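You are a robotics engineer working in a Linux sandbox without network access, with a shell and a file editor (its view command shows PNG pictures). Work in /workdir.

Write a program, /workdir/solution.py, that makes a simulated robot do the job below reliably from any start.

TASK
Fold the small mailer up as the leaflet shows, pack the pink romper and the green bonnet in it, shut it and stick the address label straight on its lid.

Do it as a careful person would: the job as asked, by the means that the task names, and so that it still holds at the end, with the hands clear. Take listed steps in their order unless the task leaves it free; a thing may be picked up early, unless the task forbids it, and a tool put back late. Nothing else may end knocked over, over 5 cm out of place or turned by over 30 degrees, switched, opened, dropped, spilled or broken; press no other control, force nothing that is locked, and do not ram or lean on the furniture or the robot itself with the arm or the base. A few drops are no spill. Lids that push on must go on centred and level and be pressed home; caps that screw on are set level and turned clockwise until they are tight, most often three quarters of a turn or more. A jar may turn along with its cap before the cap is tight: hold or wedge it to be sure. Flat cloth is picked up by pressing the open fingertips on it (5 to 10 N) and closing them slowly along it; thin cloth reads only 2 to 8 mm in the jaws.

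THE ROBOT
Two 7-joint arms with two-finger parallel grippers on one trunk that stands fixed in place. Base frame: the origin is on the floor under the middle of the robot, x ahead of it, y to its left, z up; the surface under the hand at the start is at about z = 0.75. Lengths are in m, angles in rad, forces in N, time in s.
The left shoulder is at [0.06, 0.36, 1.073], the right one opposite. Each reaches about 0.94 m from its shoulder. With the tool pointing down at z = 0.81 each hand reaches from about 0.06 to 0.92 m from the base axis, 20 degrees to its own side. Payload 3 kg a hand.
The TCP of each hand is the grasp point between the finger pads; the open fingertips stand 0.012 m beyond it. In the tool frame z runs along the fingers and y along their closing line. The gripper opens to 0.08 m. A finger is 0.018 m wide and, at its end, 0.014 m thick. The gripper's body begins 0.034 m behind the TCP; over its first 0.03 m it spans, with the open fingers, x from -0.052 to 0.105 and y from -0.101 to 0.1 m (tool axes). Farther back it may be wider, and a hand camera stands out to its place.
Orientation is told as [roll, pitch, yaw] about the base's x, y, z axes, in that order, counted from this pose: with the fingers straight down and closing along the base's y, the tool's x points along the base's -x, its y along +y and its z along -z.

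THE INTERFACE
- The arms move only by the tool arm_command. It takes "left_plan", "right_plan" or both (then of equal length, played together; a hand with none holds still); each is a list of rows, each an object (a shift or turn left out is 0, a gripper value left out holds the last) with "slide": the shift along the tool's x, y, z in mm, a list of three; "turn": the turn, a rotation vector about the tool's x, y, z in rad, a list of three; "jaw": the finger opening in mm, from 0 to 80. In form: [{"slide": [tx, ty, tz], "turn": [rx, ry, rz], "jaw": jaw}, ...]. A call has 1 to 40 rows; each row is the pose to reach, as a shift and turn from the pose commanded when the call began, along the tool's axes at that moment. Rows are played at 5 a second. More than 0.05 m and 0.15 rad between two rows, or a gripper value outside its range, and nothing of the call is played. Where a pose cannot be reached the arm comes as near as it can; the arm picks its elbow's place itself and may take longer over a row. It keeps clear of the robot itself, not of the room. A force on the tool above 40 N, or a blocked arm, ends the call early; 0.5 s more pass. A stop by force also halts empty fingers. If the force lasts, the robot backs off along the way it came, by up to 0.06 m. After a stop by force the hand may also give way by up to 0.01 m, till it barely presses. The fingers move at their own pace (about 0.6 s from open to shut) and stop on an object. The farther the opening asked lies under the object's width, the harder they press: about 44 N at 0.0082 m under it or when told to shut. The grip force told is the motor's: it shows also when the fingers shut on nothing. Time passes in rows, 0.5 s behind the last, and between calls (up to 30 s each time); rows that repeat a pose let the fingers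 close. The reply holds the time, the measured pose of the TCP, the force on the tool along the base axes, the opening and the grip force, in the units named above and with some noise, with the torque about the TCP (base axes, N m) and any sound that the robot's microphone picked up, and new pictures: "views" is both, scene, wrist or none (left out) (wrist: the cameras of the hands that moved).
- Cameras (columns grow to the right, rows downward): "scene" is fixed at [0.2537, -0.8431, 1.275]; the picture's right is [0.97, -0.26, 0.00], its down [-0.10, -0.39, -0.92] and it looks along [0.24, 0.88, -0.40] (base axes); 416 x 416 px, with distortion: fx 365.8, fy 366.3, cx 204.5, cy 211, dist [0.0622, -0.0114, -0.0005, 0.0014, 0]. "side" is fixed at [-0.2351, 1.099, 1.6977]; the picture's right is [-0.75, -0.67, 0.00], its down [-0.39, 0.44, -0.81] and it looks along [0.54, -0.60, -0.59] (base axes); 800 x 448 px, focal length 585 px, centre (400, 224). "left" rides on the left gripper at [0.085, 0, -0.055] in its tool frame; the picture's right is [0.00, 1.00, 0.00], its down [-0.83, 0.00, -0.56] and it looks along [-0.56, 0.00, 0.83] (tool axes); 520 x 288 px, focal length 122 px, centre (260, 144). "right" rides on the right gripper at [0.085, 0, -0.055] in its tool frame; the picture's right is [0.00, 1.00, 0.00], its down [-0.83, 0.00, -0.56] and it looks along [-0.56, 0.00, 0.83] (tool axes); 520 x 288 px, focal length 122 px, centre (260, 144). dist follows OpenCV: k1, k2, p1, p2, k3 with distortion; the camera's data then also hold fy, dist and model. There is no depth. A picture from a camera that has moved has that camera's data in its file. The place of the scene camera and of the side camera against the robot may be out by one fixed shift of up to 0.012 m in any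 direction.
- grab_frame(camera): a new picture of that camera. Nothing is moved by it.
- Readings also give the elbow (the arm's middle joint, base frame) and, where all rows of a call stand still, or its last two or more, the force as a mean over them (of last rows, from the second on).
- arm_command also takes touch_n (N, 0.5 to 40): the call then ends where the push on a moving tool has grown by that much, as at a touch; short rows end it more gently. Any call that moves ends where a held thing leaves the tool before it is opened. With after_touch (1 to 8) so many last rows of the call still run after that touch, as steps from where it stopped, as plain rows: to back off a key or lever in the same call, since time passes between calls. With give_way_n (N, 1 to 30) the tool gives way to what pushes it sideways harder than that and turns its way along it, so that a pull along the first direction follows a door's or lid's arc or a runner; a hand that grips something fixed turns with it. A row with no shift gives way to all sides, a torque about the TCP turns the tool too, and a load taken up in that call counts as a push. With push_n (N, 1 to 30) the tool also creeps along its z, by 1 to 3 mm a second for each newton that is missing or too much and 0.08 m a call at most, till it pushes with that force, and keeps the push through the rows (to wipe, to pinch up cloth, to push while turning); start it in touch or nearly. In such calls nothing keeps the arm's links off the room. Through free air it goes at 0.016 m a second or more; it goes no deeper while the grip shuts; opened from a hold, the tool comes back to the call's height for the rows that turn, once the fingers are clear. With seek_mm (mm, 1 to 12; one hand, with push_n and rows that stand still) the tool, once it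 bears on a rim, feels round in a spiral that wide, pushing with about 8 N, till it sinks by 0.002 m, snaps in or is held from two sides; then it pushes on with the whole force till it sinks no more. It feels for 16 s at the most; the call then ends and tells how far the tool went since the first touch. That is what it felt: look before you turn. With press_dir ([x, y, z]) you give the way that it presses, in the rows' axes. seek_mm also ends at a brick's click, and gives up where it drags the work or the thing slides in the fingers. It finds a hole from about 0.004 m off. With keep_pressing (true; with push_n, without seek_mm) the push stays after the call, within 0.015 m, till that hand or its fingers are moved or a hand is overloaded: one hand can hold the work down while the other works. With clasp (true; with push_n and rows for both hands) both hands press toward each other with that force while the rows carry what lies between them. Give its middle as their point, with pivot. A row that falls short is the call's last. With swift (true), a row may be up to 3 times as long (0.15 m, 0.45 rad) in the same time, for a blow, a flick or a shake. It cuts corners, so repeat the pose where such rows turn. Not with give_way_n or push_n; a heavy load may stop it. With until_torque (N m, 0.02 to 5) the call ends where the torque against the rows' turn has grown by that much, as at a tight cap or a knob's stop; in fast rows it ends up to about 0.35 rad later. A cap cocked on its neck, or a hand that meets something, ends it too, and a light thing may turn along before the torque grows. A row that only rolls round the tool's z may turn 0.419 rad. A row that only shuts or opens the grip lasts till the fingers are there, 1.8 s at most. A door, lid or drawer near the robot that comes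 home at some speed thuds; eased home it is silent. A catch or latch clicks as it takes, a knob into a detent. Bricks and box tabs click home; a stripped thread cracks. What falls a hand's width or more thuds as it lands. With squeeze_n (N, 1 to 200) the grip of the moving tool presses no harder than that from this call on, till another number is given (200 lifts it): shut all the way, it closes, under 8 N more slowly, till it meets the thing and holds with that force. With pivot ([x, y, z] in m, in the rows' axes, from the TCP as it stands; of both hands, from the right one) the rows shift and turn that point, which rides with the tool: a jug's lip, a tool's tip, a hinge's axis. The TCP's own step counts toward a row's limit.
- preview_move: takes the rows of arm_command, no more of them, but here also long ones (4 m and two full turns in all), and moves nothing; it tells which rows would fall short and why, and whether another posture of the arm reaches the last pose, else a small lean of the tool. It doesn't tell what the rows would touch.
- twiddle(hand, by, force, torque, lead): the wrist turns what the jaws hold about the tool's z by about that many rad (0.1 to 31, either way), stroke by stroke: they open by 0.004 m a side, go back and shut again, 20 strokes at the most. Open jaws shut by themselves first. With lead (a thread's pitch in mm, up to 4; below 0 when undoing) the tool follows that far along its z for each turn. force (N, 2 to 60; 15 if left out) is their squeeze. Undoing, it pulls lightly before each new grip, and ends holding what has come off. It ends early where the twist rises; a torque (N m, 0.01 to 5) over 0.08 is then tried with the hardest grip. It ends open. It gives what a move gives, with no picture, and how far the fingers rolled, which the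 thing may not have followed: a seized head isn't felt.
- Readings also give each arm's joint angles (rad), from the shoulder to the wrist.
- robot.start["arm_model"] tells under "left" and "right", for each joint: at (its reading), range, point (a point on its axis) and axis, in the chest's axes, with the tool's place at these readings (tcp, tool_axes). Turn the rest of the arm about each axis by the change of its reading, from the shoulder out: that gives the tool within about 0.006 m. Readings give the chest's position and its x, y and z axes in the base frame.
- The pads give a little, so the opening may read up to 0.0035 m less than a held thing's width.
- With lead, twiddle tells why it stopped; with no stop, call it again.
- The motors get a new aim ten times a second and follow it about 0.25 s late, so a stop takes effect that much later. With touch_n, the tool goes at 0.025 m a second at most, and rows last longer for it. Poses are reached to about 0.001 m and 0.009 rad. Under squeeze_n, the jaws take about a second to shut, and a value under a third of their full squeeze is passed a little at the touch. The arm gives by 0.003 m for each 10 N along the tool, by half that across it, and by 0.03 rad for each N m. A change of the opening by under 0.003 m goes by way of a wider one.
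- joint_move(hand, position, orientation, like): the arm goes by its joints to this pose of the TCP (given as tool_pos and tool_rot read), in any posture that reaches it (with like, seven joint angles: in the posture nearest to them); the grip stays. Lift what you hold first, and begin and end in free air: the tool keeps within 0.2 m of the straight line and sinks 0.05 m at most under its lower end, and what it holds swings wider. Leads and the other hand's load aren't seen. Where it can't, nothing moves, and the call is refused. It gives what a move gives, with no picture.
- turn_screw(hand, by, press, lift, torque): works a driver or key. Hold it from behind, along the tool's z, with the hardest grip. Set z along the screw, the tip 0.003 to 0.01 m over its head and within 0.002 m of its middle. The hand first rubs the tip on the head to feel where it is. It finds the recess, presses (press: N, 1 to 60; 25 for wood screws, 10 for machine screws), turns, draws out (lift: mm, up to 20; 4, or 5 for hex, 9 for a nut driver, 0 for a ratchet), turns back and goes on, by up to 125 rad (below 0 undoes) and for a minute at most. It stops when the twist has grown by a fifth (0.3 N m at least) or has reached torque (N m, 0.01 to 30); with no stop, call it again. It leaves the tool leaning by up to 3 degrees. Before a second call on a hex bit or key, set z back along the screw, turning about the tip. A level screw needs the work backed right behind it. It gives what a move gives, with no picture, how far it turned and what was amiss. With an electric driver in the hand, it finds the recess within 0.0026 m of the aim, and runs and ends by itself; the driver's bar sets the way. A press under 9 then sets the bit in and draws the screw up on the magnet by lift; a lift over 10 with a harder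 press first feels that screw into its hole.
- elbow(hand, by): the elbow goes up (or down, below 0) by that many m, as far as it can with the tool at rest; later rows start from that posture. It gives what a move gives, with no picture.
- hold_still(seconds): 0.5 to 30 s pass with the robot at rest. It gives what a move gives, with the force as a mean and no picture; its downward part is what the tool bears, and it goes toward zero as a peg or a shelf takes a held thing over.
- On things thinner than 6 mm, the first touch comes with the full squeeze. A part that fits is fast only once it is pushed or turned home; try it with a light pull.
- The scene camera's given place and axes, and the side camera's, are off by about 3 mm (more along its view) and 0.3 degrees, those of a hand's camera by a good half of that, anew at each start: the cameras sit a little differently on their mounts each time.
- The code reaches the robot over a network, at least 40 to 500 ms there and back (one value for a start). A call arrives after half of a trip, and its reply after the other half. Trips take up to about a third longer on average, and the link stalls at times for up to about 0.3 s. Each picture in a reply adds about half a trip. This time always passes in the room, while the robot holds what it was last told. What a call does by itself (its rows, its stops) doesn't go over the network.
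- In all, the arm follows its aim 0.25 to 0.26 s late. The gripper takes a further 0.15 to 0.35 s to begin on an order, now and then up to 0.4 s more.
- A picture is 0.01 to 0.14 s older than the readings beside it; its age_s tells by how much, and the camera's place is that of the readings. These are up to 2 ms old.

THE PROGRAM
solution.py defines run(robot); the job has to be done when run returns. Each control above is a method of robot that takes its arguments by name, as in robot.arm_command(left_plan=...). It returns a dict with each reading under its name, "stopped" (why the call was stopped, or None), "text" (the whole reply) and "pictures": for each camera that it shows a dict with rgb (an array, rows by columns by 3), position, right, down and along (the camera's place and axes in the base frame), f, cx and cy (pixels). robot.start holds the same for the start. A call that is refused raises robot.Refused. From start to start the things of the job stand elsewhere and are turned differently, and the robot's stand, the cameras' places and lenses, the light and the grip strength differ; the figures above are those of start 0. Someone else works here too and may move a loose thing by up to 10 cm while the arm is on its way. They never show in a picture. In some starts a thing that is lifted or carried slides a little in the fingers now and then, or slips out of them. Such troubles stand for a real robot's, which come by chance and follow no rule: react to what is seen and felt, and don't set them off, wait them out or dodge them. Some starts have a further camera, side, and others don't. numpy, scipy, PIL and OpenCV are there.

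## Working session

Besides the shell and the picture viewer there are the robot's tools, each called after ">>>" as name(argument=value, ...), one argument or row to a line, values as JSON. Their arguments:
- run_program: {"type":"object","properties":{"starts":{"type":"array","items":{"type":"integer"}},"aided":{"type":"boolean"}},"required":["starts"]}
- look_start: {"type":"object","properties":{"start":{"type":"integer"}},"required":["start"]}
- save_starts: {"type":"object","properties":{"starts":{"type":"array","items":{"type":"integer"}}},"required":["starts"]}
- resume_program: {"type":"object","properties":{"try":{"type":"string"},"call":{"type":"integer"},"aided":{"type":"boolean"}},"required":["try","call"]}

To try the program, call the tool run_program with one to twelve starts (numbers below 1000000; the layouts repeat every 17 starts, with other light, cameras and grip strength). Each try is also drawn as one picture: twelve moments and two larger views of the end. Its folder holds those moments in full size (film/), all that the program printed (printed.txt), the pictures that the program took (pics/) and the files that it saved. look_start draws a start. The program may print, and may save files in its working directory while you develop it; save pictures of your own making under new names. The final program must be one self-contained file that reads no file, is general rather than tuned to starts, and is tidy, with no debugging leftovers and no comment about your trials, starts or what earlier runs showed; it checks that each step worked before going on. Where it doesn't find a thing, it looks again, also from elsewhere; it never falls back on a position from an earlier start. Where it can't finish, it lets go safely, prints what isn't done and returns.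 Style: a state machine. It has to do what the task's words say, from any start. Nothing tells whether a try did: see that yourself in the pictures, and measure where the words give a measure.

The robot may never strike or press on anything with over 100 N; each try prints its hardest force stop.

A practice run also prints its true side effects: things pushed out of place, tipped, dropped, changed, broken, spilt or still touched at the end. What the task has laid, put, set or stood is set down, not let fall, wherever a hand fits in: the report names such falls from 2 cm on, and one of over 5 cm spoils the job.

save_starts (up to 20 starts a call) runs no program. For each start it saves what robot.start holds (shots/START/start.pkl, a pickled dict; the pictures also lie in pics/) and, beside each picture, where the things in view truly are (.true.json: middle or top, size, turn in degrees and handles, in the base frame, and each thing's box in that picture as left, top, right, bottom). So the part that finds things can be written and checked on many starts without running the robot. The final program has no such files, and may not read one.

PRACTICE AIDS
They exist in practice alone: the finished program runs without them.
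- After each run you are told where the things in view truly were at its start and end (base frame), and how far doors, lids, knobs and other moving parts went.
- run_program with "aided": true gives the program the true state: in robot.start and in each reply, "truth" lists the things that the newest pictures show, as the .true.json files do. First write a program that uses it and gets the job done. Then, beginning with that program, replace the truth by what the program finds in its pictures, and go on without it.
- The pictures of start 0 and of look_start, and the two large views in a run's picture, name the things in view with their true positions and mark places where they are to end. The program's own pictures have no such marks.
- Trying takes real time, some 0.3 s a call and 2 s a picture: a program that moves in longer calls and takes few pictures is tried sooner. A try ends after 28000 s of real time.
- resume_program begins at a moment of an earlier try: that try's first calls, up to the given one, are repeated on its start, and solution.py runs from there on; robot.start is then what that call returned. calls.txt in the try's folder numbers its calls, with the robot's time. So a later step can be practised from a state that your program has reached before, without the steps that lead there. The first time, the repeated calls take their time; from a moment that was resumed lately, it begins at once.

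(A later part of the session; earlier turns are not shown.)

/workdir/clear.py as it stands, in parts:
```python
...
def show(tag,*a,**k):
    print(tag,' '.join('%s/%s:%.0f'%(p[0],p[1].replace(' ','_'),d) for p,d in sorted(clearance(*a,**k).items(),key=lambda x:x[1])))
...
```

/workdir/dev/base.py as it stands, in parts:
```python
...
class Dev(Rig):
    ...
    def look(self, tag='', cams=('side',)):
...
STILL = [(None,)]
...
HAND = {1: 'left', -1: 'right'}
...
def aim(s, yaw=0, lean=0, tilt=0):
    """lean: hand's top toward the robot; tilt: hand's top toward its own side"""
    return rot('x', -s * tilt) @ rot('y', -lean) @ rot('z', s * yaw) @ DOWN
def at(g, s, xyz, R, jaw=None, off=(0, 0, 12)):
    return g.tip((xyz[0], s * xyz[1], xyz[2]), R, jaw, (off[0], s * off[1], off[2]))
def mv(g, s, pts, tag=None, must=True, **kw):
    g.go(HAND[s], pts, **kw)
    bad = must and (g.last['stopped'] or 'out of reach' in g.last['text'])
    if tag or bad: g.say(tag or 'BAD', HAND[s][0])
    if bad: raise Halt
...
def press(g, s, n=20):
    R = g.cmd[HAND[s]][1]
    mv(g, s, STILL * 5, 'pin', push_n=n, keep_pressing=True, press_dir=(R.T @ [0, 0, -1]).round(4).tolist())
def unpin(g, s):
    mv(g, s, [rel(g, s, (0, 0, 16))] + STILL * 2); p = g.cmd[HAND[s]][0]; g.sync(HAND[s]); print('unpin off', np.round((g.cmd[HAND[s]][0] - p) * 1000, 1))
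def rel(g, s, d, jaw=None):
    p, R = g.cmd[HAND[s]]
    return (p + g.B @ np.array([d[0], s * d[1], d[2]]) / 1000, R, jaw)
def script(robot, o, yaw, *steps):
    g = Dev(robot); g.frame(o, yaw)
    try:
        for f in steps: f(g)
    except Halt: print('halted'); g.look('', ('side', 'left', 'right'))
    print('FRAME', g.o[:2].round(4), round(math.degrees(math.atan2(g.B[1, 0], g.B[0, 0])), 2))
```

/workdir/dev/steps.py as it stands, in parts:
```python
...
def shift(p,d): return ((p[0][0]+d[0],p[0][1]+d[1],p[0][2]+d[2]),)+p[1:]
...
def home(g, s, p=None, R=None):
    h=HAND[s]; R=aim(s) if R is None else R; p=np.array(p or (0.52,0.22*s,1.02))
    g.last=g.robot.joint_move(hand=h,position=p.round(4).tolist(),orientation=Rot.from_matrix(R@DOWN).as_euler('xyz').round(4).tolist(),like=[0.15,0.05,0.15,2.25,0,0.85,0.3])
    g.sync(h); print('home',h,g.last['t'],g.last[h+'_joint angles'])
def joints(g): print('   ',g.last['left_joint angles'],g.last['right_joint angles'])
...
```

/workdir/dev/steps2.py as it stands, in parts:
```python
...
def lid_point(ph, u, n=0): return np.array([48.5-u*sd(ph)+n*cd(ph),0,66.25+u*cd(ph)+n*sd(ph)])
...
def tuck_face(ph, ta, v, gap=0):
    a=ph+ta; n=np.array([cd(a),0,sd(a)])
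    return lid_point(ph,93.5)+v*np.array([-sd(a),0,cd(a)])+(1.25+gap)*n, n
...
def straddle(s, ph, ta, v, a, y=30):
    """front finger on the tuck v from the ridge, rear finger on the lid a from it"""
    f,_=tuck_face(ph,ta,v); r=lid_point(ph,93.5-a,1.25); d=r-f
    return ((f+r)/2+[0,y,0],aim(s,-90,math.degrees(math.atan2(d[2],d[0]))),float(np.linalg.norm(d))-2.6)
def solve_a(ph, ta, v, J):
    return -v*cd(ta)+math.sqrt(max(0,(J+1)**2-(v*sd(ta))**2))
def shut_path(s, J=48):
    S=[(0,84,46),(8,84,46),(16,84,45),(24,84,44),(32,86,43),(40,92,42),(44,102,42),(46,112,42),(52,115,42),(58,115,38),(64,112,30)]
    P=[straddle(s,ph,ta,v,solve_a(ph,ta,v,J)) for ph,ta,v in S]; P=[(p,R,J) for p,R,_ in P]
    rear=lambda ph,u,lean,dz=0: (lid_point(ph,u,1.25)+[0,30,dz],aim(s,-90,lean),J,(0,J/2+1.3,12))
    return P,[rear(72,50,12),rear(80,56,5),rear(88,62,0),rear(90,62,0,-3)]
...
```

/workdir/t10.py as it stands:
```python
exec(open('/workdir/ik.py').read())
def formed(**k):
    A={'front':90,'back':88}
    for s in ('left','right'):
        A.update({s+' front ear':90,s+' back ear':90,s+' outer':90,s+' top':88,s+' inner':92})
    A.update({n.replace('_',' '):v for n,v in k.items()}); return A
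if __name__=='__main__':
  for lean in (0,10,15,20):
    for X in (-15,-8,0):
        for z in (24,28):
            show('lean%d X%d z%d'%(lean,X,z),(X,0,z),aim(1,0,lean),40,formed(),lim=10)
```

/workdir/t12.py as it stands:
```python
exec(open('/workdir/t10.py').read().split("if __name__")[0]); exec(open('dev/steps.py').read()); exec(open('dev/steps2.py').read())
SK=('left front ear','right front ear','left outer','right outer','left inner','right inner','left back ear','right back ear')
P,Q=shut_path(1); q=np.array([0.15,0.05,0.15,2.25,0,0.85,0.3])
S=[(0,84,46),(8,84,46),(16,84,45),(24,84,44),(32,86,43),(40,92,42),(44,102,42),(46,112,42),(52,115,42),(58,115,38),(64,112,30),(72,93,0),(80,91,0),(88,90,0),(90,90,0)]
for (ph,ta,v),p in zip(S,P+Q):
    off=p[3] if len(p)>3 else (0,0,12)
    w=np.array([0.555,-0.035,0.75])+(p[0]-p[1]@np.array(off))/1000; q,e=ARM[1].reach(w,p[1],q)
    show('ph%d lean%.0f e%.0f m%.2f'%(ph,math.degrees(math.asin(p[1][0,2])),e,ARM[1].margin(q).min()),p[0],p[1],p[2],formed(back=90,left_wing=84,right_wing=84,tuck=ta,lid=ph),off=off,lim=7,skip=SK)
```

```bash
cd /workdir; cd runs/048_start9/pics; python3 - <<'EOF'
import cv2,glob,numpy as np
L=sorted(glob.glob('*_scene.png'))[-8:]; M=sorted(glob.glob('*_left.png'))[-8:]
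I=[cv2.resize(cv2.imread(p)[150:350,130:330],None,fx=1.7,fy=1.7,interpolation=cv2.INTER_CUBIC) for p in L[:4]]
J=[cv2.resize(cv2.imread(p)[20:288,126:394],(340,340),interpolation=cv2.INTER_CUBIC) for p in M[:4]]
cv2.imwrite('/workdir/v/a.png',np.vstack([np.hstack(I),np.hstack(J)]))
EOF
```

```text
(no output)
```

View /workdir/v/a.png

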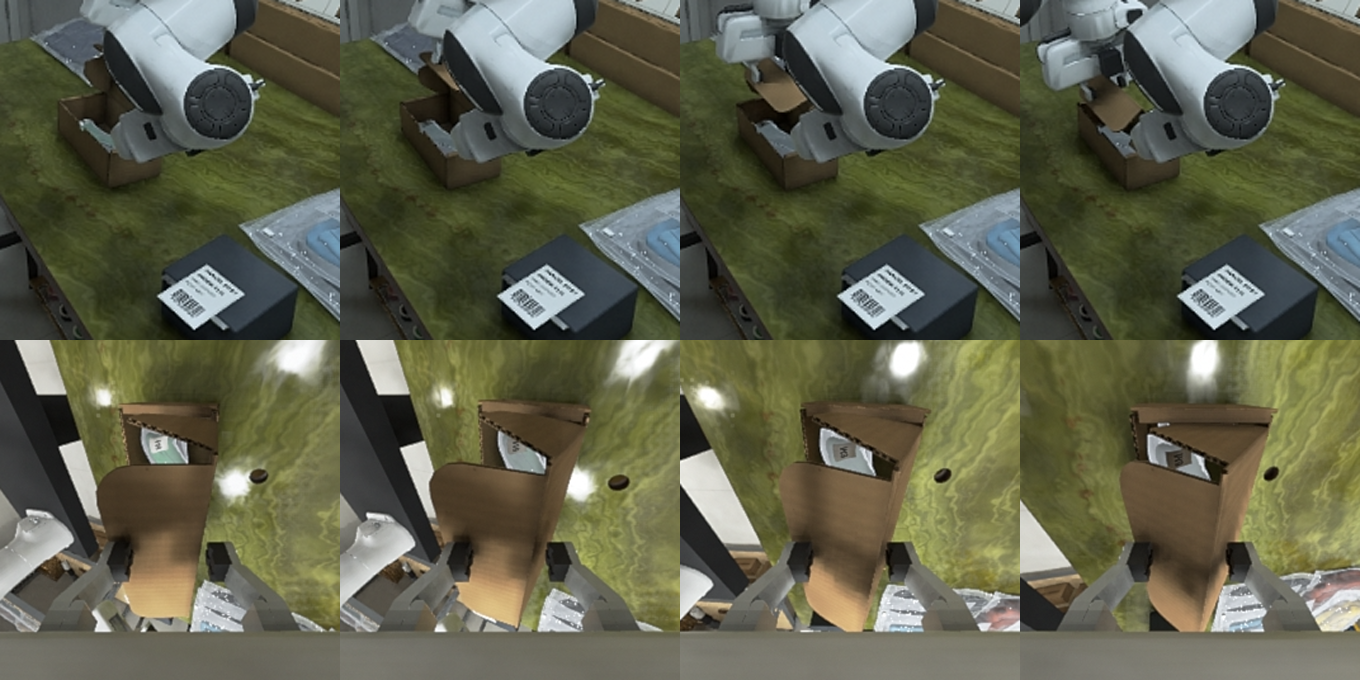

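```bash
cd /workdir; python3 - <<'EOF'
s=open('dev/steps2.py').read()
a=s.index('def shut_path')
s=s[:a]+'''def shut_path(s, y=-5):
    S=[(0,84,46,14),(8,84,46,18),(16,84,45,24),(24,84,44,30),(30,86,44,34),(32,96,44,34),(33,106,43,34),(34,115,42,34),(42,115,42,34),(50,115,41,34),(57,115,38,36),(64,113,30,42)]
    P=[straddle(s,*q,y) for q in S]
    J=P[3][2]; P[:4]=[straddle(s,ph,ta,v,solve_a(ph,ta,v,J+1.6),y)[:2]+(J,) for ph,ta,v,_ in S[:4]]; P[4]=P[4][:2]+(J,)
    J=P[7][2]; P[7:]=[p[:2]+(J,) for p in P[7:]]
    rear=lambda ph,u,lean,dz=0: (lid_point(ph,u,1.25)+[0,y,dz],aim(s,-90,lean),J,(0,J/2+1.3,12))
    return P,[rear(72,52,14),rear(80,58,6),rear(88,66,0),rear(90,66,0,-3)],S
def strip_pin(g, s):
    p=lambda z: at(g,s,(-30,106,z),aim(s,-90,0,15),0)
    mv(g,s,[at(g,s,(-30,150,190),aim(s,-90,0,15),0),at(g,s,(-30,125,110),aim(s,-90,0,15),0),p(76)]+STILL)
    mv(g,s,[p(66)],step=0.003); press(g,s,12)
def shut(g, s=1):
    A=lambda P: [at(g,s,*q) for q in P]; P,Q,_=shut_path(s); cams=(HAND[s],)
    mv(g,s,A([shift(P[0],(10,30,100)),shift(P[0],(38,0,66))])+STILL*2,'s0'); joints(g)
    mv(g,s,A([shift(P[0],(36,0,34)),shift(P[0],(24,0,15))])+STILL,'s1',step=0.008); g.look('',cams)
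    mv(g,s,A([shift(P[0],(10,0,3)),P[0]])+STILL,'p0',step=0.006); g.look('',cams)
    mv(g,s,A(P[1:5])+STILL,'p30',step=0.006); g.look('',cams)
    for k in (5,6,7): mv(g,s,A([P[k]])+STILL,'k%d'%k,step=0.006,must=False); g.look('',cams)
    mv(g,s,A(P[8:10])+STILL,'p50',step=0.006); g.look('',cams)
    mv(g,s,A(P[10:])+STILL,'p64',step=0.006); g.look('',cams); joints(g)
    mv(g,s,A(Q)+STILL*2,'p90',step=0.008); g.look('',cams)
    mv(g,s,[rel(g,s,(0,0,30)),rel(g,s,(0,20,110))],step=0.02); g.look('rest',cams+('side',))
'''
open('dev/steps2.py','w').write(s)
s=open('t12.py').read()
s=s.replace("P,Q=shut_path(1)","P,Q,S0=shut_path(1)"); a=s.index('S=[(0,84'); b=s.index('for (ph')
s=s[:a]+"S=[q[:3] for q in S0]+[(72,93,0),(80,91,0),(88,90,0),(90,90,0)]\n"+s[b:]
s=s.replace("'ph%d lean%.0f e%.0f m%.2f'%(ph,","'J%.0f ph%d lean%.0f e%.0f m%.2f'%(p[2],ph,")
s+='''
for ph in (0,10,20,30,45): show('pin',(-30,-106,70),aim(-1,-90,0,15),0,formed(back=90,left_wing=81,right_wing=81 if ph<25 else 88,tuck=90,lid=ph),lim=8,skip=SK)
'''
open('t12.py','w').write(s)
EOF
python3 t12.py; cat > dev/e17.py <<'EOF'
def run(robot):
    script(robot,(0.5561,-0.0355),-1.05,t)
def t(g):
    g.jaw['left']=22; g.jaw['right']=0
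    home(g,-1); strip_pin(g,-1); shut(g,1); unpin(g,-1); mv(g,-1,[rel(g,-1,(0,40,100))]); g.look('end',('left','right','scene'))
EOF
cat dev/base.py dev/steps.py dev/steps2.py dev/e17.py > solution.py
```

```text
J55 ph0 lean-38 e0 m0.73 tip+/lid:0 tip-/tuck:0
J55 ph8 lean-30 e0 m0.91 tip+/lid:0 tip-/tuck:0
J55 ph16 lean-23 e0 m1.02 tip+/lid:0 tip-/tuck:0
J55 ph24 lean-17 e0 m1.10 tip+/lid:0 tip-/tuck:0
J55 ph30 lean-10 e0 m1.16 tip+/lid:0 tip-/tuck:0
J52 ph32 lean-2 e0 m1.16 tip+/lid:0 tip-/tuck:0
J46 ph33 lean4 e0 m1.08 tip+/lid:0 tip-/tuck:0 fin+/lid:7
J41 ph34 lean10 e0 m1.03 tip+/lid:0 tip-/tuck:0 fin+/lid:6
J41 ph42 lean18 e0 m0.96 tip+/lid:0 tip-/tuck:0 fin+/lid:6
J41 ph50 lean25 e0 m0.90 tip+/lid:0 tip-/tuck:0 fin+/lid:6
J41 ph57 lean27 e0 m0.89 tip+/lid:0 tip-/tuck:0 tip-/front:7
J41 ph64 lean17 e0 m0.96 tip+/lid:0 tip-/tuck:0 fin-/tuck:5
J41 ph72 lean14 e0 m0.97 tip+/lid:0 tip-/tuck:0 fin-/tuck:2 tip-/front:5 tip-/lid:6 fin-/lid:6
J41 ph80 lean6 e0 m1.01 tip+/lid:0 tip-/tuck:4 tip-/front:7
J41 ph88 lean0 e0 m1.04 tip+/lid:0
J41 ph90 lean0 e0 m1.05 tip+/lid:0
pin palm/right_wing:0 tip-/right_top:3 tip+/right_top:3 blk/tuck:4 fin-/right_wing:4 tip+/front:6 palm/lid:7
pin palm/right_wing:0 blk/tuck:0 fin-/right_wing:2 tip-/right_top:3 tip+/right_top:3 tip+/front:6 palm/lid:7 blk/right_wing:7
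pin palm/right_wing:0 blk/tuck:0 fin-/right_wing:0 tip-/right_wing:0 tip-/right_top:3 tip+/right_top:3 tip+/front:6 palm/lid:7 blk/right_wing:7
pin blk/tuck:0 tip-/right_wing:3 tip-/right_top:3 tip+/right_top:3 palm/right_wing:5 blk/right_wing:6 tip+/front:6 fin-/right_wing:6 fin+/right_wing:6 tip+/right_wing:7 palm/lid:7
pin blk/lid:0 blk/tuck:0 tip+/right_wing:3 blk/right_wing:3 tip-/right_wing:3 tip-/right_top:3 tip+/right_top:3 palm/right_wing:6 tip+/front:6 fin+/right_wing:7 fin-/right_wing:7 palm/lid:7
```

```bash
cd /workdir; cat > dev/e17.py <<'EOF'
def run(robot):
    script(robot,(0.5561,-0.0355),-1.05,t)
def t(g):
    g.jaw['left']=22; g.jaw['right']=0
    mv(g,-1,[rel(g,-1,(0,90,40))]); shut(g,1)
EOF
sed -i 's/def shut_path(s, y=-5)/def shut_path(s, y=0)/' dev/steps2.py; cat dev/base.py dev/steps.py dev/steps2.py dev/e17.py > solution.py
```

```text
(no output)
```

>>> resume_program(
  try="047_start9",
  call=299,
  aided=true,
)

```text
start 9: the program ran to its end; ended at 622 s after 5 calls; force stops 0; side effects: none; picture: runs/049_start9/film.png
truly, at the start (base frame, m): small mailer middle [0.488, -0.049, 0.751], turned -91.0 degrees; pink romper middle [0.526, 0.274, 0.758], turned 7.0 degrees; small mailer inside top [0.492, -0.049, 0.753], turned -91.0 degrees; green bonnet middle [0.495, 0.393, 0.759], turned 9.0 degrees; address label middle [0.458, -0.452, 0.825], turned -81.0 degrees; small mailer left inner wall middle [0.492, 0.158, 0.751], turned to -0.0 degrees (shut 90.0, open 0.0); small mailer left wall top middle [0.491, 0.123, 0.751], turned to -0.0 degrees (shut 90.0, open 0.0); small mailer left outer wall middle [0.49, 0.087, 0.751], turned to -0.0 degrees (shut 90.0, open 0.0); small mailer left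 back ear middle [0.57, 0.071, 0.751], turned to 0.0 degrees (shut 90.0, open 0.0); small mailer right back ear middle [0.565, -0.171, 0.751], turned to 0.0 degrees (shut 90.0, open 0.0); small mailer right lid wing middle [0.646, -0.167, 0.751], turned to 0.0 degrees (shut 90.0, open 0.0); small mailer left front ear middle [0.411, 0.074, 0.751], turned to -0.0 degrees (shut 90.0, open 0.0); small mailer right wall top middle [0.485, -0.221, 0.751], turned to -0.0 degrees (shut 90.0, open 0.0); small mailer right inner wall middle [0.484, -0.256, 0.751], turned to -0.0 degrees (shut 90.0, open 0.0); small mailer right outer wall middle [0.485, -0.185, 0.751], turned to -0.0 degrees (shut 90.0, open 0.0); small mailer left lid wing middle [0.65, 0.064, 0.751], turned to 0.0 degrees (shut 90.0, open 0.0)
truly, at the end (base frame, m): small mailer middle [0.556, -0.035, 0.751], turned -91.0 degrees; pink romper middle [0.551, -0.018, 0.76]; small mailer inside top [0.56, -0.036, 0.753], turned -91.0 degrees; green bonnet middle [0.555, -0.021, 0.775]; address label middle [0.458, -0.452, 0.825], turned -81.0 degrees; small mailer tuck flap middle [0.599, -0.036, 0.934], turned to 36.2 degrees (shut 90.0, open 0.0); small mailer lid middle [0.611, -0.036, 0.863], turned to -1.4 degrees (shut 90.0, open 0.0); small mailer left lid wing middle [0.59, 0.06, 0.864], turned to 80.9 degrees (shut 90.0, open 0.0); small mailer right lid wing middle [0.586, -0.132, 0.864], turned to 80.5 degrees (shut 90.0, open 0.0); small mailer left wall top middle [0.558, 0.065, 0.817], turned to 87.5 degrees (shut 90.0, open 0.0); small mailer back wall middle [0.606, -0.036, 0.784], turned to 87.1 degrees (shut 90.0, open 0.0); small mailer right wall top middle [0.554, -0.136, 0.817], turned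 to 82.9 degrees (shut 90.0, open 0.0); label feeder middle [0.501, -0.445, 0.787], turned -81.0 degrees; small mailer left inner wall middle [0.558, 0.061, 0.785], turned to 91.9 degrees (shut 90.0, open 0.0); small mailer left outer wall middle [0.558, 0.068, 0.784], turned to 89.5 degrees (shut 90.0, open 0.0); small mailer front wall middle [0.507, -0.035, 0.784], turned to 88.2 degrees (shut 90.0, open 0.0)
truly, parts that move: small mailer left inner wall turns from 90 (shut) to 0 (open) degrees: -0 at the start, -0 to 91.9 on the way, 91.9 at the end; small mailer left wall top turns from 90 (shut) to 0 (open) degrees: -0 at the start, -0 to 87.5 on the way, 87.5 at the end; small mailer left outer wall turns from 90 (shut) to 0 (open) degrees: -0 at the start, -0 to 89.5 on the way, 89.5 at the end; small mailer left back ear turns from 90 (shut) to 0 (open) degrees: 0 at the start, 0 to 89.4 on the way, 89.4 at the end; small mailer right back ear turns from 90 (shut) to 0 (open) degrees: 0 at the start, 0 to 0 on the way, 0 at the end; small mailer right lid wing turns from 90 (shut) to 0 (open) degrees: 0 at the start, 0 to 80.5 on the way, 80.5 at the end; small mailer left front ear turns from 90 (shut) to 0 (open) degrees: -0 at the start, -0 to 89.4 on the way, 89.4 at the end; small mailer right wall top turns from 90 (shut) to 0 (open) degrees: -0 at the start, -0 to 82.9 on the way, 82.9 at the end
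SHORT ['left hand out of reach, approached as far as the arm can: row 8 (row 8: the arm is stretched; short by 0.022 m and 0.0 rad)']
s0 t=621 l(53.1 14.3 226.3) F(-0.3 -0.0 0.3) w54.8 g0
halted
  LOOK  bw=87 fw=88 lbe=89 liw=92 llw=81 low=90 lwt=88 l=-1 rlw=80 rwt=83 tf=36 box[-0.0, 0.0, 1.0] yaw-1 tilt0
FRAME [ 0.5561 -0.0355] -1.05
```

```bash
cd /workdir; head -8 runs/049_start9/printed.txt
```

```text
SHORT ['left hand out of reach, approached as far as the arm can: row 8 (row 8: the arm is stretched; short by 0.022 m and 0.0 rad)']
s0 t=621 l(53.1 14.3 226.3) F(-0.3 -0.0 0.3) w54.8 g0
halted
  LOOK  bw=87 fw=88 lbe=89 liw=92 llw=81 low=90 lwt=88 l=-1 rlw=80 rwt=83 tf=36 box[-0.0, 0.0, 1.0] yaw-1 tilt0
FRAME [ 0.5561 -0.0355] -1.05
```

```bash
cd /workdir; python3 - <<'EOF'
s=open('dev/steps2.py').read()
old=s[s.index("    J=P[3][2]; P[:4]"):s.index("    J=P[7][2]")]
new='''    J=P[3][2]; P[4]=P[4][:2]+(J,)
    P[:3]=[(tuck_face(ph,ta,v)[0]+[0,y,0],aim(s,-90,-18),J,(0,-J/2-1.3,12)) for ph,ta,v in ((2,84,44),(11,84,44),(18,84,44))]
'''
s=s.replace(old,new); open('dev/steps2.py','w').write(s)
EOF
python3 t12.py | head -5; cat dev/base.py dev/steps.py dev/steps2.py dev/e17.py > solution.py
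```

```text
J55 ph0 lean-18 e0 m1.03 tip-/tuck:0 tip+/lid:5
J55 ph8 lean-18 e0 m1.06 tip-/tuck:0 tip+/lid:0
J55 ph16 lean-18 e0 m1.08 tip+/lid:0 tip-/tuck:0
J55 ph24 lean-15 e0 m1.12 tip+/lid:0 tip-/tuck:0
J55 ph30 lean-10 e0 m1.16 tip+/lid:0 tip-/tuck:0
```

>>> resume_program(
  try="047_start9",
  call=299,
  aided=true,
)

```text
start 9: the program ran to its end; ended at 644 s after 22 calls; force stops 1, the hardest at 54 N; side effects: order box flap is still touched; picture: runs/050_start9/film.png
truly, at the start (base frame, m): small mailer middle [0.488, -0.049, 0.751], turned -91.0 degrees; pink romper middle [0.526, 0.274, 0.758], turned 7.0 degrees; small mailer inside top [0.492, -0.049, 0.753], turned -91.0 degrees; green bonnet middle [0.495, 0.393, 0.759], turned 9.0 degrees; address label middle [0.458, -0.452, 0.825], turned -81.0 degrees; small mailer left inner wall middle [0.492, 0.158, 0.751], turned to -0.0 degrees (shut 90.0, open 0.0); small mailer left wall top middle [0.491, 0.123, 0.751], turned to -0.0 degrees (shut 90.0, open 0.0); small mailer left outer wall middle [0.49, 0.087, 0.751], turned to -0.0 degrees (shut 90.0, open 0.0); small mailer left back ear middle [0.57, 0.071, 0.751], turned to 0.0 degrees (shut 90.0, open 0.0); small mailer right back ear middle [0.565, -0.171, 0.751], turned to 0.0 degrees (shut 90.0, open 0.0); small mailer right lid wing middle [0.646, -0.167, 0.751], turned to 0.0 degrees (shut 90.0, open 0.0); small mailer left front ear middle [0.411, 0.074, 0.751], turned to -0.0 degrees (shut 90.0, open 0.0); small mailer right wall top middle [0.485, -0.221, 0.751], turned to -0.0 degrees (shut 90.0, open 0.0); small mailer right inner wall middle [0.484, -0.256, 0.751], turned to -0.0 degrees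 (shut 90.0, open 0.0); small mailer right outer wall middle [0.485, -0.185, 0.751], turned to -0.0 degrees (shut 90.0, open 0.0); small mailer left lid wing middle [0.65, 0.064, 0.751], turned to 0.0 degrees (shut 90.0, open 0.0)
truly, at the end (base frame, m): small mailer middle [0.521, -0.037, 0.754], turned -90.0 degrees; pink romper middle [0.515, -0.019, 0.763]; small mailer inside top [0.526, -0.037, 0.756], turned -90.0 degrees; green bonnet middle [0.52, -0.022, 0.778]; address label middle [0.458, -0.452, 0.825], turned -81.0 degrees; small mailer tuck flap middle [0.535, -0.038, 0.879], turned to 143.2 degrees (shut 90.0, open 0.0); small mailer lid middle [0.559, -0.038, 0.861], turned to 19.1 degrees (shut 90.0, open 0.0); small mailer back wall middle [0.571, -0.038, 0.784], turned to 91.2 degrees (shut 90.0, open 0.0); small mailer left lid wing middle [0.537, 0.058, 0.854], turned to 81.2 degrees (shut 90.0, open 0.0); small mailer right lid wing middle [0.536, -0.133, 0.854], turned to 80.6 degrees (shut 90.0, open 0.0); small mailer front wall middle [0.474, -0.037, 0.79], turned to 88.2 degrees (shut 90.0, open 0.0); small mailer left wall top middle [0.526, 0.063, 0.819], turned to 88.9 degrees (shut 90.0, open 0.0); small mailer right wall top middle [0.525, -0.138, 0.819], turned to 88.8 degrees (shut 90.0, open 0.0); small mailer left inner wall middle [0.524, 0.059, 0.788], turned to 90.4 degrees (shut 90.0, open 0.0); small mailer right inner wall middle [0.523, -0.134, 0.788], turned to 90.6 degrees (shut 90.0, open 0.0); small mailer left outer wall middle [0.524, 0.066, 0.787], turned to 89.6 degrees (shut 90.0, open 0.0)
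truly, parts that move: small mailer left inner wall turns from 90 (shut) to 0 (open) degrees: -0 at the start, -0 to 92.2 on the way, 90.4 at the end; small mailer left wall top turns from 90 (shut) to 0 (open) degrees: -0 at the start, -0 to 89 on the way, 88.9 at the end; small mailer left outer wall turns from 90 (shut) to 0 (open) degrees: -0 at the start, -0 to 89.6 on the way, 89.6 at the end; small mailer left back ear turns from 90 (shut) to 0 (open) degrees: 0 at the start, 0 to 89.4 on the way, 89.4 at the end; small mailer right back ear turns from 90 (shut) to 0 (open) degrees: 0 at the start, 0 to 0 on the way, 0 at the end; small mailer right lid wing turns from 90 (shut) to 0 (open) degrees: 0 at the start, 0 to 84.6 on the way, 80.6 at the end; small mailer left front ear turns from 90 (shut) to 0 (open) degrees: -0 at the start, -0 to 89.4 on the way, 89.4 at the end; small mailer right wall top turns from 90 (shut) to 0 (open) degrees: -0 at the start, -0 to 88.8 on the way, 88.8 at the end
s0 t=621 l(67.9 1.6 221.3) F(-0.2 -0.1 0.4) w54.8 g0
    [0.377, 0.744, 0.284, 1.189, -0.019, 1.494, -0.967] [-0.117, 0.065, -0.045, 2.443, 1.429, 0.96, 0.393]
s1 t=623 l(53.5 1.4 170.8) F(-0.1 1.7 0.4) w54.8 g0
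  LOOK  bw=87 fw=88 lbe=89 liw=92 llw=81 low=90 lwt=88 l=2 rlw=80 rwt=83 tf=62 box[-0.0, -1.0, 1.0] yaw-1 tilt0
p0 t=626 l(29.3 1.2 156.5) F(-0.3 -0.1 2.5) w54.9 g0
  LOOK  bw=90 fw=88 lbe=89 liw=92 llw=81 low=90 lwt=87 l=10 rlw=80 rwt=83 tf=73 box[-0.0, -1.0, 1.0] yaw-1 tilt0
p30 t=629 l(-7.5 1.1 126.1) F(1.3 1.3 4.0) w55.1 g1
  LOOK  bw=91 fw=88 lbe=89 liw=92 llw=81 low=90 lwt=87 l=21 rlw=82 rwt=84 tf=100 box[-7.0, -1.0, 2.0] yaw-1 tilt0
k5 t=631 l(-7.8 0.9 120.2) F(-0.8 -0.0 3.6) w54.5 g1
  LOOK  bw=91 fw=88 lbe=89 liw=92 llw=81 low=90 lwt=87 l=19 rlw=81 rwt=85 tf=114 box[-11.0, -1.0, 1.0] yaw-1 tilt0
k6 t=633 l(-6.4 1.0 115.9) F(-0.5 1.4 3.7) w46.8 g2
  LOOK  bw=91 fw=88 lbe=89 liw=92 llw=81 low=90 lwt=87 l=16 rlw=81 rwt=85 tf=126 box[-16.0, -1.0, 1.0] yaw-1 tilt0
k7 t=635 l(-4.0 0.6 113.9) F(0.1 2.0 2.9) w39.7 g3
  LOOK  bw=91 fw=88 lbe=89 liw=92 llw=81 lwt=87 l=12 riw=95 rlw=80 rwt=85 tf=134 box[-19.0, -1.0, 1.0] yaw-1 tilt0
p50 t=638 l(-15.0 0.9 103.3) F(-3.8 3.2 16.1) w40.6 g1
  LOOK  bw=91 fw=88 lbe=89 liw=92 llw=82 lwt=87 l=21 riw=93 rlw=82 rwt=86 tf=143 box[-30.0, -1.0, 2.0] yaw0 tilt0
p64 t=641 l(-12.3 0.1 103.7) F(-0.3 7.7 35.6) w43.5 g14
  LOOK  bw=91 fw=88 liw=90 llw=85 low=90 lwt=89 l=26 riw=90 rlw=85 rwt=89 tf=136 box[-30.0, -2.0, 6.0] yaw0 tilt6
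    [0.709, 0.447, -0.028, 2.11, -0.579, 0.361, -0.368] [-0.117, 0.065, -0.045, 2.443, 1.429, 0.96, 0.393]
p90 t=643 l(-11.6 -0.8 106.5) F(-1.7 -2.2 8.1) w40.3 g3 STOP row 2 (left hand): the force on the tool passed its limit at 54 N (the readings are from after the stop); the commanded
halted
  LOOK  bw=91 fw=88 lbe=89 liw=90 llw=81 low=90 lwt=89 l=19 riw=91 rlw=81 rwt=89 tf=143 box[-35.0, -2.0, 4.0] yaw0 tilt3
FRAME [ 0.5561 -0.0355] -1.05
```

```bash
cd /workdir; head -8 runs/050_start9/printed.txt
```

```text
s0 t=621 l(67.9 1.6 221.3) F(-0.2 -0.1 0.4) w54.8 g0
    [0.377, 0.744, 0.284, 1.189, -0.019, 1.494, -0.967] [-0.117, 0.065, -0.045, 2.443, 1.429, 0.96, 0.393]
s1 t=623 l(53.5 1.4 170.8) F(-0.1 1.7 0.4) w54.8 g0
  LOOK  bw=87 fw=88 lbe=89 liw=92 llw=81 low=90 lwt=88 l=2 rlw=80 rwt=83 tf=62 box[-0.0, -1.0, 1.0] yaw-1 tilt0
p0 t=626 l(29.3 1.2 156.5) F(-0.3 -0.1 2.5) w54.9 g0
  LOOK  bw=90 fw=88 lbe=89 liw=92 llw=81 low=90 lwt=87 l=10 rlw=80 rwt=83 tf=73 box[-0.0, -1.0, 1.0] yaw-1 tilt0
p30 t=629 l(-7.5 1.1 126.1) F(1.3 1.3 4.0) w55.1 g1
  LOOK  bw=91 fw=88 lbe=89 liw=92 llw=81 low=90 lwt=87 l=21 rlw=82 rwt=84 tf=100 box[-7.0, -1.0, 2.0] yaw-1 tilt0
```

```bash
cd /workdir && ls && cat dev/base.py
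```

```text
clear.py
dev
ik.py
mont.py
pics
runs
shots
solution.py
start0
t1.py
t10.py
t11.py
t12.py
t13.py
t2.py
t3.py
t4.py
t5.py
t6.py
t7.py
t8.py
t9.py
v
vis.py
import math
import numpy as np
import cv2
from scipy.spatial.transform import Rotation as Rot, Slerp

DOWN = np.diag([-1.0, 1.0, -1.0])

def rot(axis, deg):
    a = np.asarray({'x': (1, 0, 0), 'y': (0, 1, 0), 'z': (0, 0, 1)}[axis] if isinstance(axis, str) else axis, float)
    return Rot.from_rotvec(a / np.linalg.norm(a) * math.radians(deg)).as_matrix()

class Rig:
    def __init__(self, robot):
        self.robot = robot
        self.last = robot.start
        self.cmd = {}
        self.jaw = {}
        for h in ('left', 'right'):
            self.sync(h)
            self.jaw[h] = min(80.0, self.last[h + '_width'] * 1000)
    def pose(self, h):
        return np.array(self.last[h + '_tool_pos']), Rot.from_euler('xyz', self.last[h + '_tool_rot']).as_matrix() @ DOWN
    def sync(self, h):
        self.cmd[h] = self.pose(h)
    def path(self, h, pts, step=0.045, turn=0.14):
        """pts: list of (p,R,jaw) -> dense list"""
        p0, R0 = self.cmd[h]; j0 = self.jaw[h]
        out = []
        for w in pts:
            p, R, j = (list(w) + [None, None])[:3]
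            p = p0 if p is None else np.asarray(p, float)
            R = R0 if R is None else R
            j = j0 if j is None else j
            rv = Rot.from_matrix(R0.T @ R).as_rotvec()
            n = max(1, math.ceil(np.linalg.norm(p - p0) / step - 1e-6), math.ceil(np.linalg.norm(rv) / turn - 1e-6))
            for k in range(1, n + 1):
                out.append((p0 + (p - p0) * k / n, R0 @ Rot.from_rotvec(rv * k / n).as_matrix(), j))
            p0, R0, j0 = p, R, j
        return out
    def play(self, paths, views=None, **kw):
        n = max(len(p) for p in paths.values())
        paths = {h: p + [p[-1]] * (n - len(p)) for h, p in paths.items()}
        for a in range(0, n, 40):
            args = dict(kw)
            for h, p in paths.items():
                p0, R0 = self.cmd[h]
                args[h + '_plan'] = [{'slide': (R0.T @ (q - p0) * 1000).round(3).tolist(),
                                      'turn': Rot.from_matrix(R0.T @ R).as_rotvec().round(5).tolist(), 'jaw': float(j)} for q, R, j in p[a:a + 40]]
            if views and a + 40 >= n: args['views'] = views
            self.last = self.robot.arm_command(**args)
            for h, p in paths.items():
                q, R, j = p[a:a + 40][-1]
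                self.cmd[h] = (q, R); self.jaw[h] = j
                short = h + ' hand out of reach' in self.last['text']
                if short: print('SHORT', [l for l in self.last['text'].split('\n') if 'reach' in l])
                if short or 'push_n' in kw or 'give_way_n' in kw: self.sync(h)
            if self.last['stopped']:
                for h in self.cmd: self.sync(h)
            if self.last['stopped'] or 'out of reach' in self.last['text']: break
        return self.last
    def go(self, h, pts, step=0.045, turn=0.14, **kw):
        return self.play({h: self.path(h, pts, step, turn)}, **kw)
    def both(self, lp, rp, step=0.045, turn=0.14, **kw):
        return self.play({'left': self.path('left', lp, step, turn), 'right': self.path('right', rp, step, turn)}, **kw)

def tool(yaw=0.0, pitch=0.0, roll=0.0):
    return rot('z', yaw) @ rot('y', pitch) @ rot('x', roll) @ DOWN

class Dev(Rig):
    """development helpers (aided)"""
    def truth(self):
        return {t['name'].replace('small mailer ', ''): t for t in self.last.get('truth', [])}
    def frame(self, o=None, yaw=None):
        T = self.truth()
        if o is None:
            o = T['small mailer']['centre']; yaw = T['small mailer']['yaw'] + 90
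        self.o = np.array([o[0], o[1], 0.75]); self.B = rot('z', yaw)
    def P(self, x, y, z): return self.o + self.B @ np.array([x, y, z]) / 1000
    def tip(self, xyz, R, jaw=None, off=(0, 0, 12)):
        R = self.B @ R
        return (self.P(*xyz) - R @ np.array(off) / 1000, R, jaw)
    def where(self, h, off=(0, 0, 12)):
        p, R = self.pose(h)
        return self.B.T @ (p + R @ np.array(off) / 1000 - self.o) * 1000
    def say(self, tag, hs='lr'):
        hs = [h for h in ('left', 'right') if h[0] in hs]
        open('log.txt', 'a').write('## %s\n%s\n' % (tag, self.last['text']))
        s = '%s t=%.0f' % (tag, self.last['t'])
        for h in hs:
            s += ' %s(%.1f %.1f %.1f) F(%.1f %.1f %.1f) w%.1f g%.0f' % (h[0], *self.where(h), *(self.B.T @ self.last[h + '_wrist_force']), self.last[h + '_width'] * 1000, self.last[h + '_finger_force'])
        if self.last['stopped']: s += ' STOP ' + str(self.last['stopped'])[11:130]
        for l in self.last['text'].split('\n'):
            if 'sound' in l or 'click' in l or 'heard' in l: s += ' | ' + l
        print(s)
    def look(self, tag='', cams=('side',)):
        T = {}
        keep = self.last
        for c in cams:
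            self.last = self.robot.grab_frame(camera=c); T.update(self.truth())
        self.last = keep
        ab = lambda n: ''.join(w[0] for w in n.split())
        s = ' '.join('%s=%.0f' % (ab(n), t['now']) for n, t in sorted(T.items()) if 'now' in t and n != 'front flap' and abs(t['now']) > 0.6)
        if 'small mailer' in T:
            m = T['small mailer']; s += ' box%s yaw%.0f tilt%d' % (np.round(self.B.T @ (np.array(m['centre']) - self.o) * 1000).tolist(), m['yaw'] + 90, m['tilt'])
        print('  LOOK', tag, s)
        return T

TRUE_NAME = {'small mailer': 'floor', 'front wall': 'front', 'back wall': 'back', 'lid': 'lid', 'tuck flap': 'tuck'}
for _s in ('left', 'right'):
    for _a, _b in (('front ear', 'front ear'), ('back ear', 'back ear'), ('lid wing', 'wing'), ('outer wall', 'outer'), ('wall top', 'top'), ('inner wall', 'inner')):
        TRUE_NAME[_s + ' ' + _a] = _s + ' ' + _b

def refit(g, T):
    """box pose from the true hinge pivots that ride on the floor"""
    ref = {'small mailer': (0, 0), 'front wall': (-48.5, 0), 'back wall': (48.5, 0), 'left outer wall': (0, 103.3), 'right outer wall': (0, -103.3)}
    for s, k in (('left', 1), ('right', -1)):
        if abs(T.get(s + ' outer wall', {'now': 9})['now']) < 3: ref[s + ' wall top'] = (0, 168.3 * k); ref[s + ' inner wall'] = (0, 175.3 * k)
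    A = np.array([ref[n] for n in ref if n in T], float); W = np.array([T[n].get('pivot', T[n]['centre'])[:2] for n in ref if n in T]) * 1000
    if len(A) == 0: print('refit: nothing seen'); return
    a, w = A - A.mean(0), W - W.mean(0)
    yaw = math.degrees(math.atan2((a[:, 0] * w[:, 1] - a[:, 1] * w[:, 0]).sum(), (a * w).sum())) if len(A) > 2 else T['small mailer']['yaw'] + 90
    g.frame((W.mean(0) - rot('z', yaw)[:2, :2] @ A.mean(0)) / 1000, yaw)
    print('  frame %.4f %.4f %.1f n=%d' % (g.o[0], g.o[1], yaw, len(A)))
STILL = [(None,)]

def moment(g, h, point, axis):
    """torque on the tool about a line of the box frame"""
    p, _ = g.pose(h)
    return float((np.array(g.last[h + '_wrist_torque']) + np.cross(p - g.P(*point), g.last[h + '_wrist_force'])) @ (g.B @ np.array(axis, float)))

sd = lambda a: math.sin(math.radians(a))
cd = lambda a: math.cos(math.radians(a))
HAND = {1: 'left', -1: 'right'}
class Halt(Exception): pass
def aim(s, yaw=0, lean=0, tilt=0):
    """lean: hand's top toward the robot; tilt: hand's top toward its own side"""
    return rot('x', -s * tilt) @ rot('y', -lean) @ rot('z', s * yaw) @ DOWN
def at(g, s, xyz, R, jaw=None, off=(0, 0, 12)):
    return g.tip((xyz[0], s * xyz[1], xyz[2]), R, jaw, (off[0], s * off[1], off[2]))
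def mv(g, s, pts, tag=None, must=True, **kw):
    g.go(HAND[s], pts, **kw)
    bad = must and (g.last['stopped'] or 'out of reach' in g.last['text'])
    if tag or bad: g.say(tag or 'BAD', HAND[s][0])
    if bad: raise Halt
def mv2(g, pts, tag=None, must=True, **kw):
    g.both(pts[1], pts[-1], **kw)
    bad = must and (g.last['stopped'] or 'out of reach' in g.last['text'])
    if tag or bad: g.say(tag or 'BAD')
    if bad: raise Halt
def press(g, s, n=20):
    R = g.cmd[HAND[s]][1]
    mv(g, s, STILL * 5, 'pin', push_n=n, keep_pressing=True, press_dir=(R.T @ [0, 0, -1]).round(4).tolist())
def unpin(g, s):
    mv(g, s, [rel(g, s, (0, 0, 16))] + STILL * 2); p = g.cmd[HAND[s]][0]; g.sync(HAND[s]); print('unpin off', np.round((g.cmd[HAND[s]][0] - p) * 1000, 1))
def rel(g, s, d, jaw=None):
    p, R = g.cmd[HAND[s]]
    return (p + g.B @ np.array([d[0], s * d[1], d[2]]) / 1000, R, jaw)
def script(robot, o, yaw, *steps):
    g = Dev(robot); g.frame(o, yaw)
    try:
        for f in steps: f(g)
    except Halt: print('halted'); g.look('', ('side', 'left', 'right'))
    print('FRAME', g.o[:2].round(4), round(math.degrees(math.atan2(g.B[1, 0], g.B[0, 0])), 2))
```

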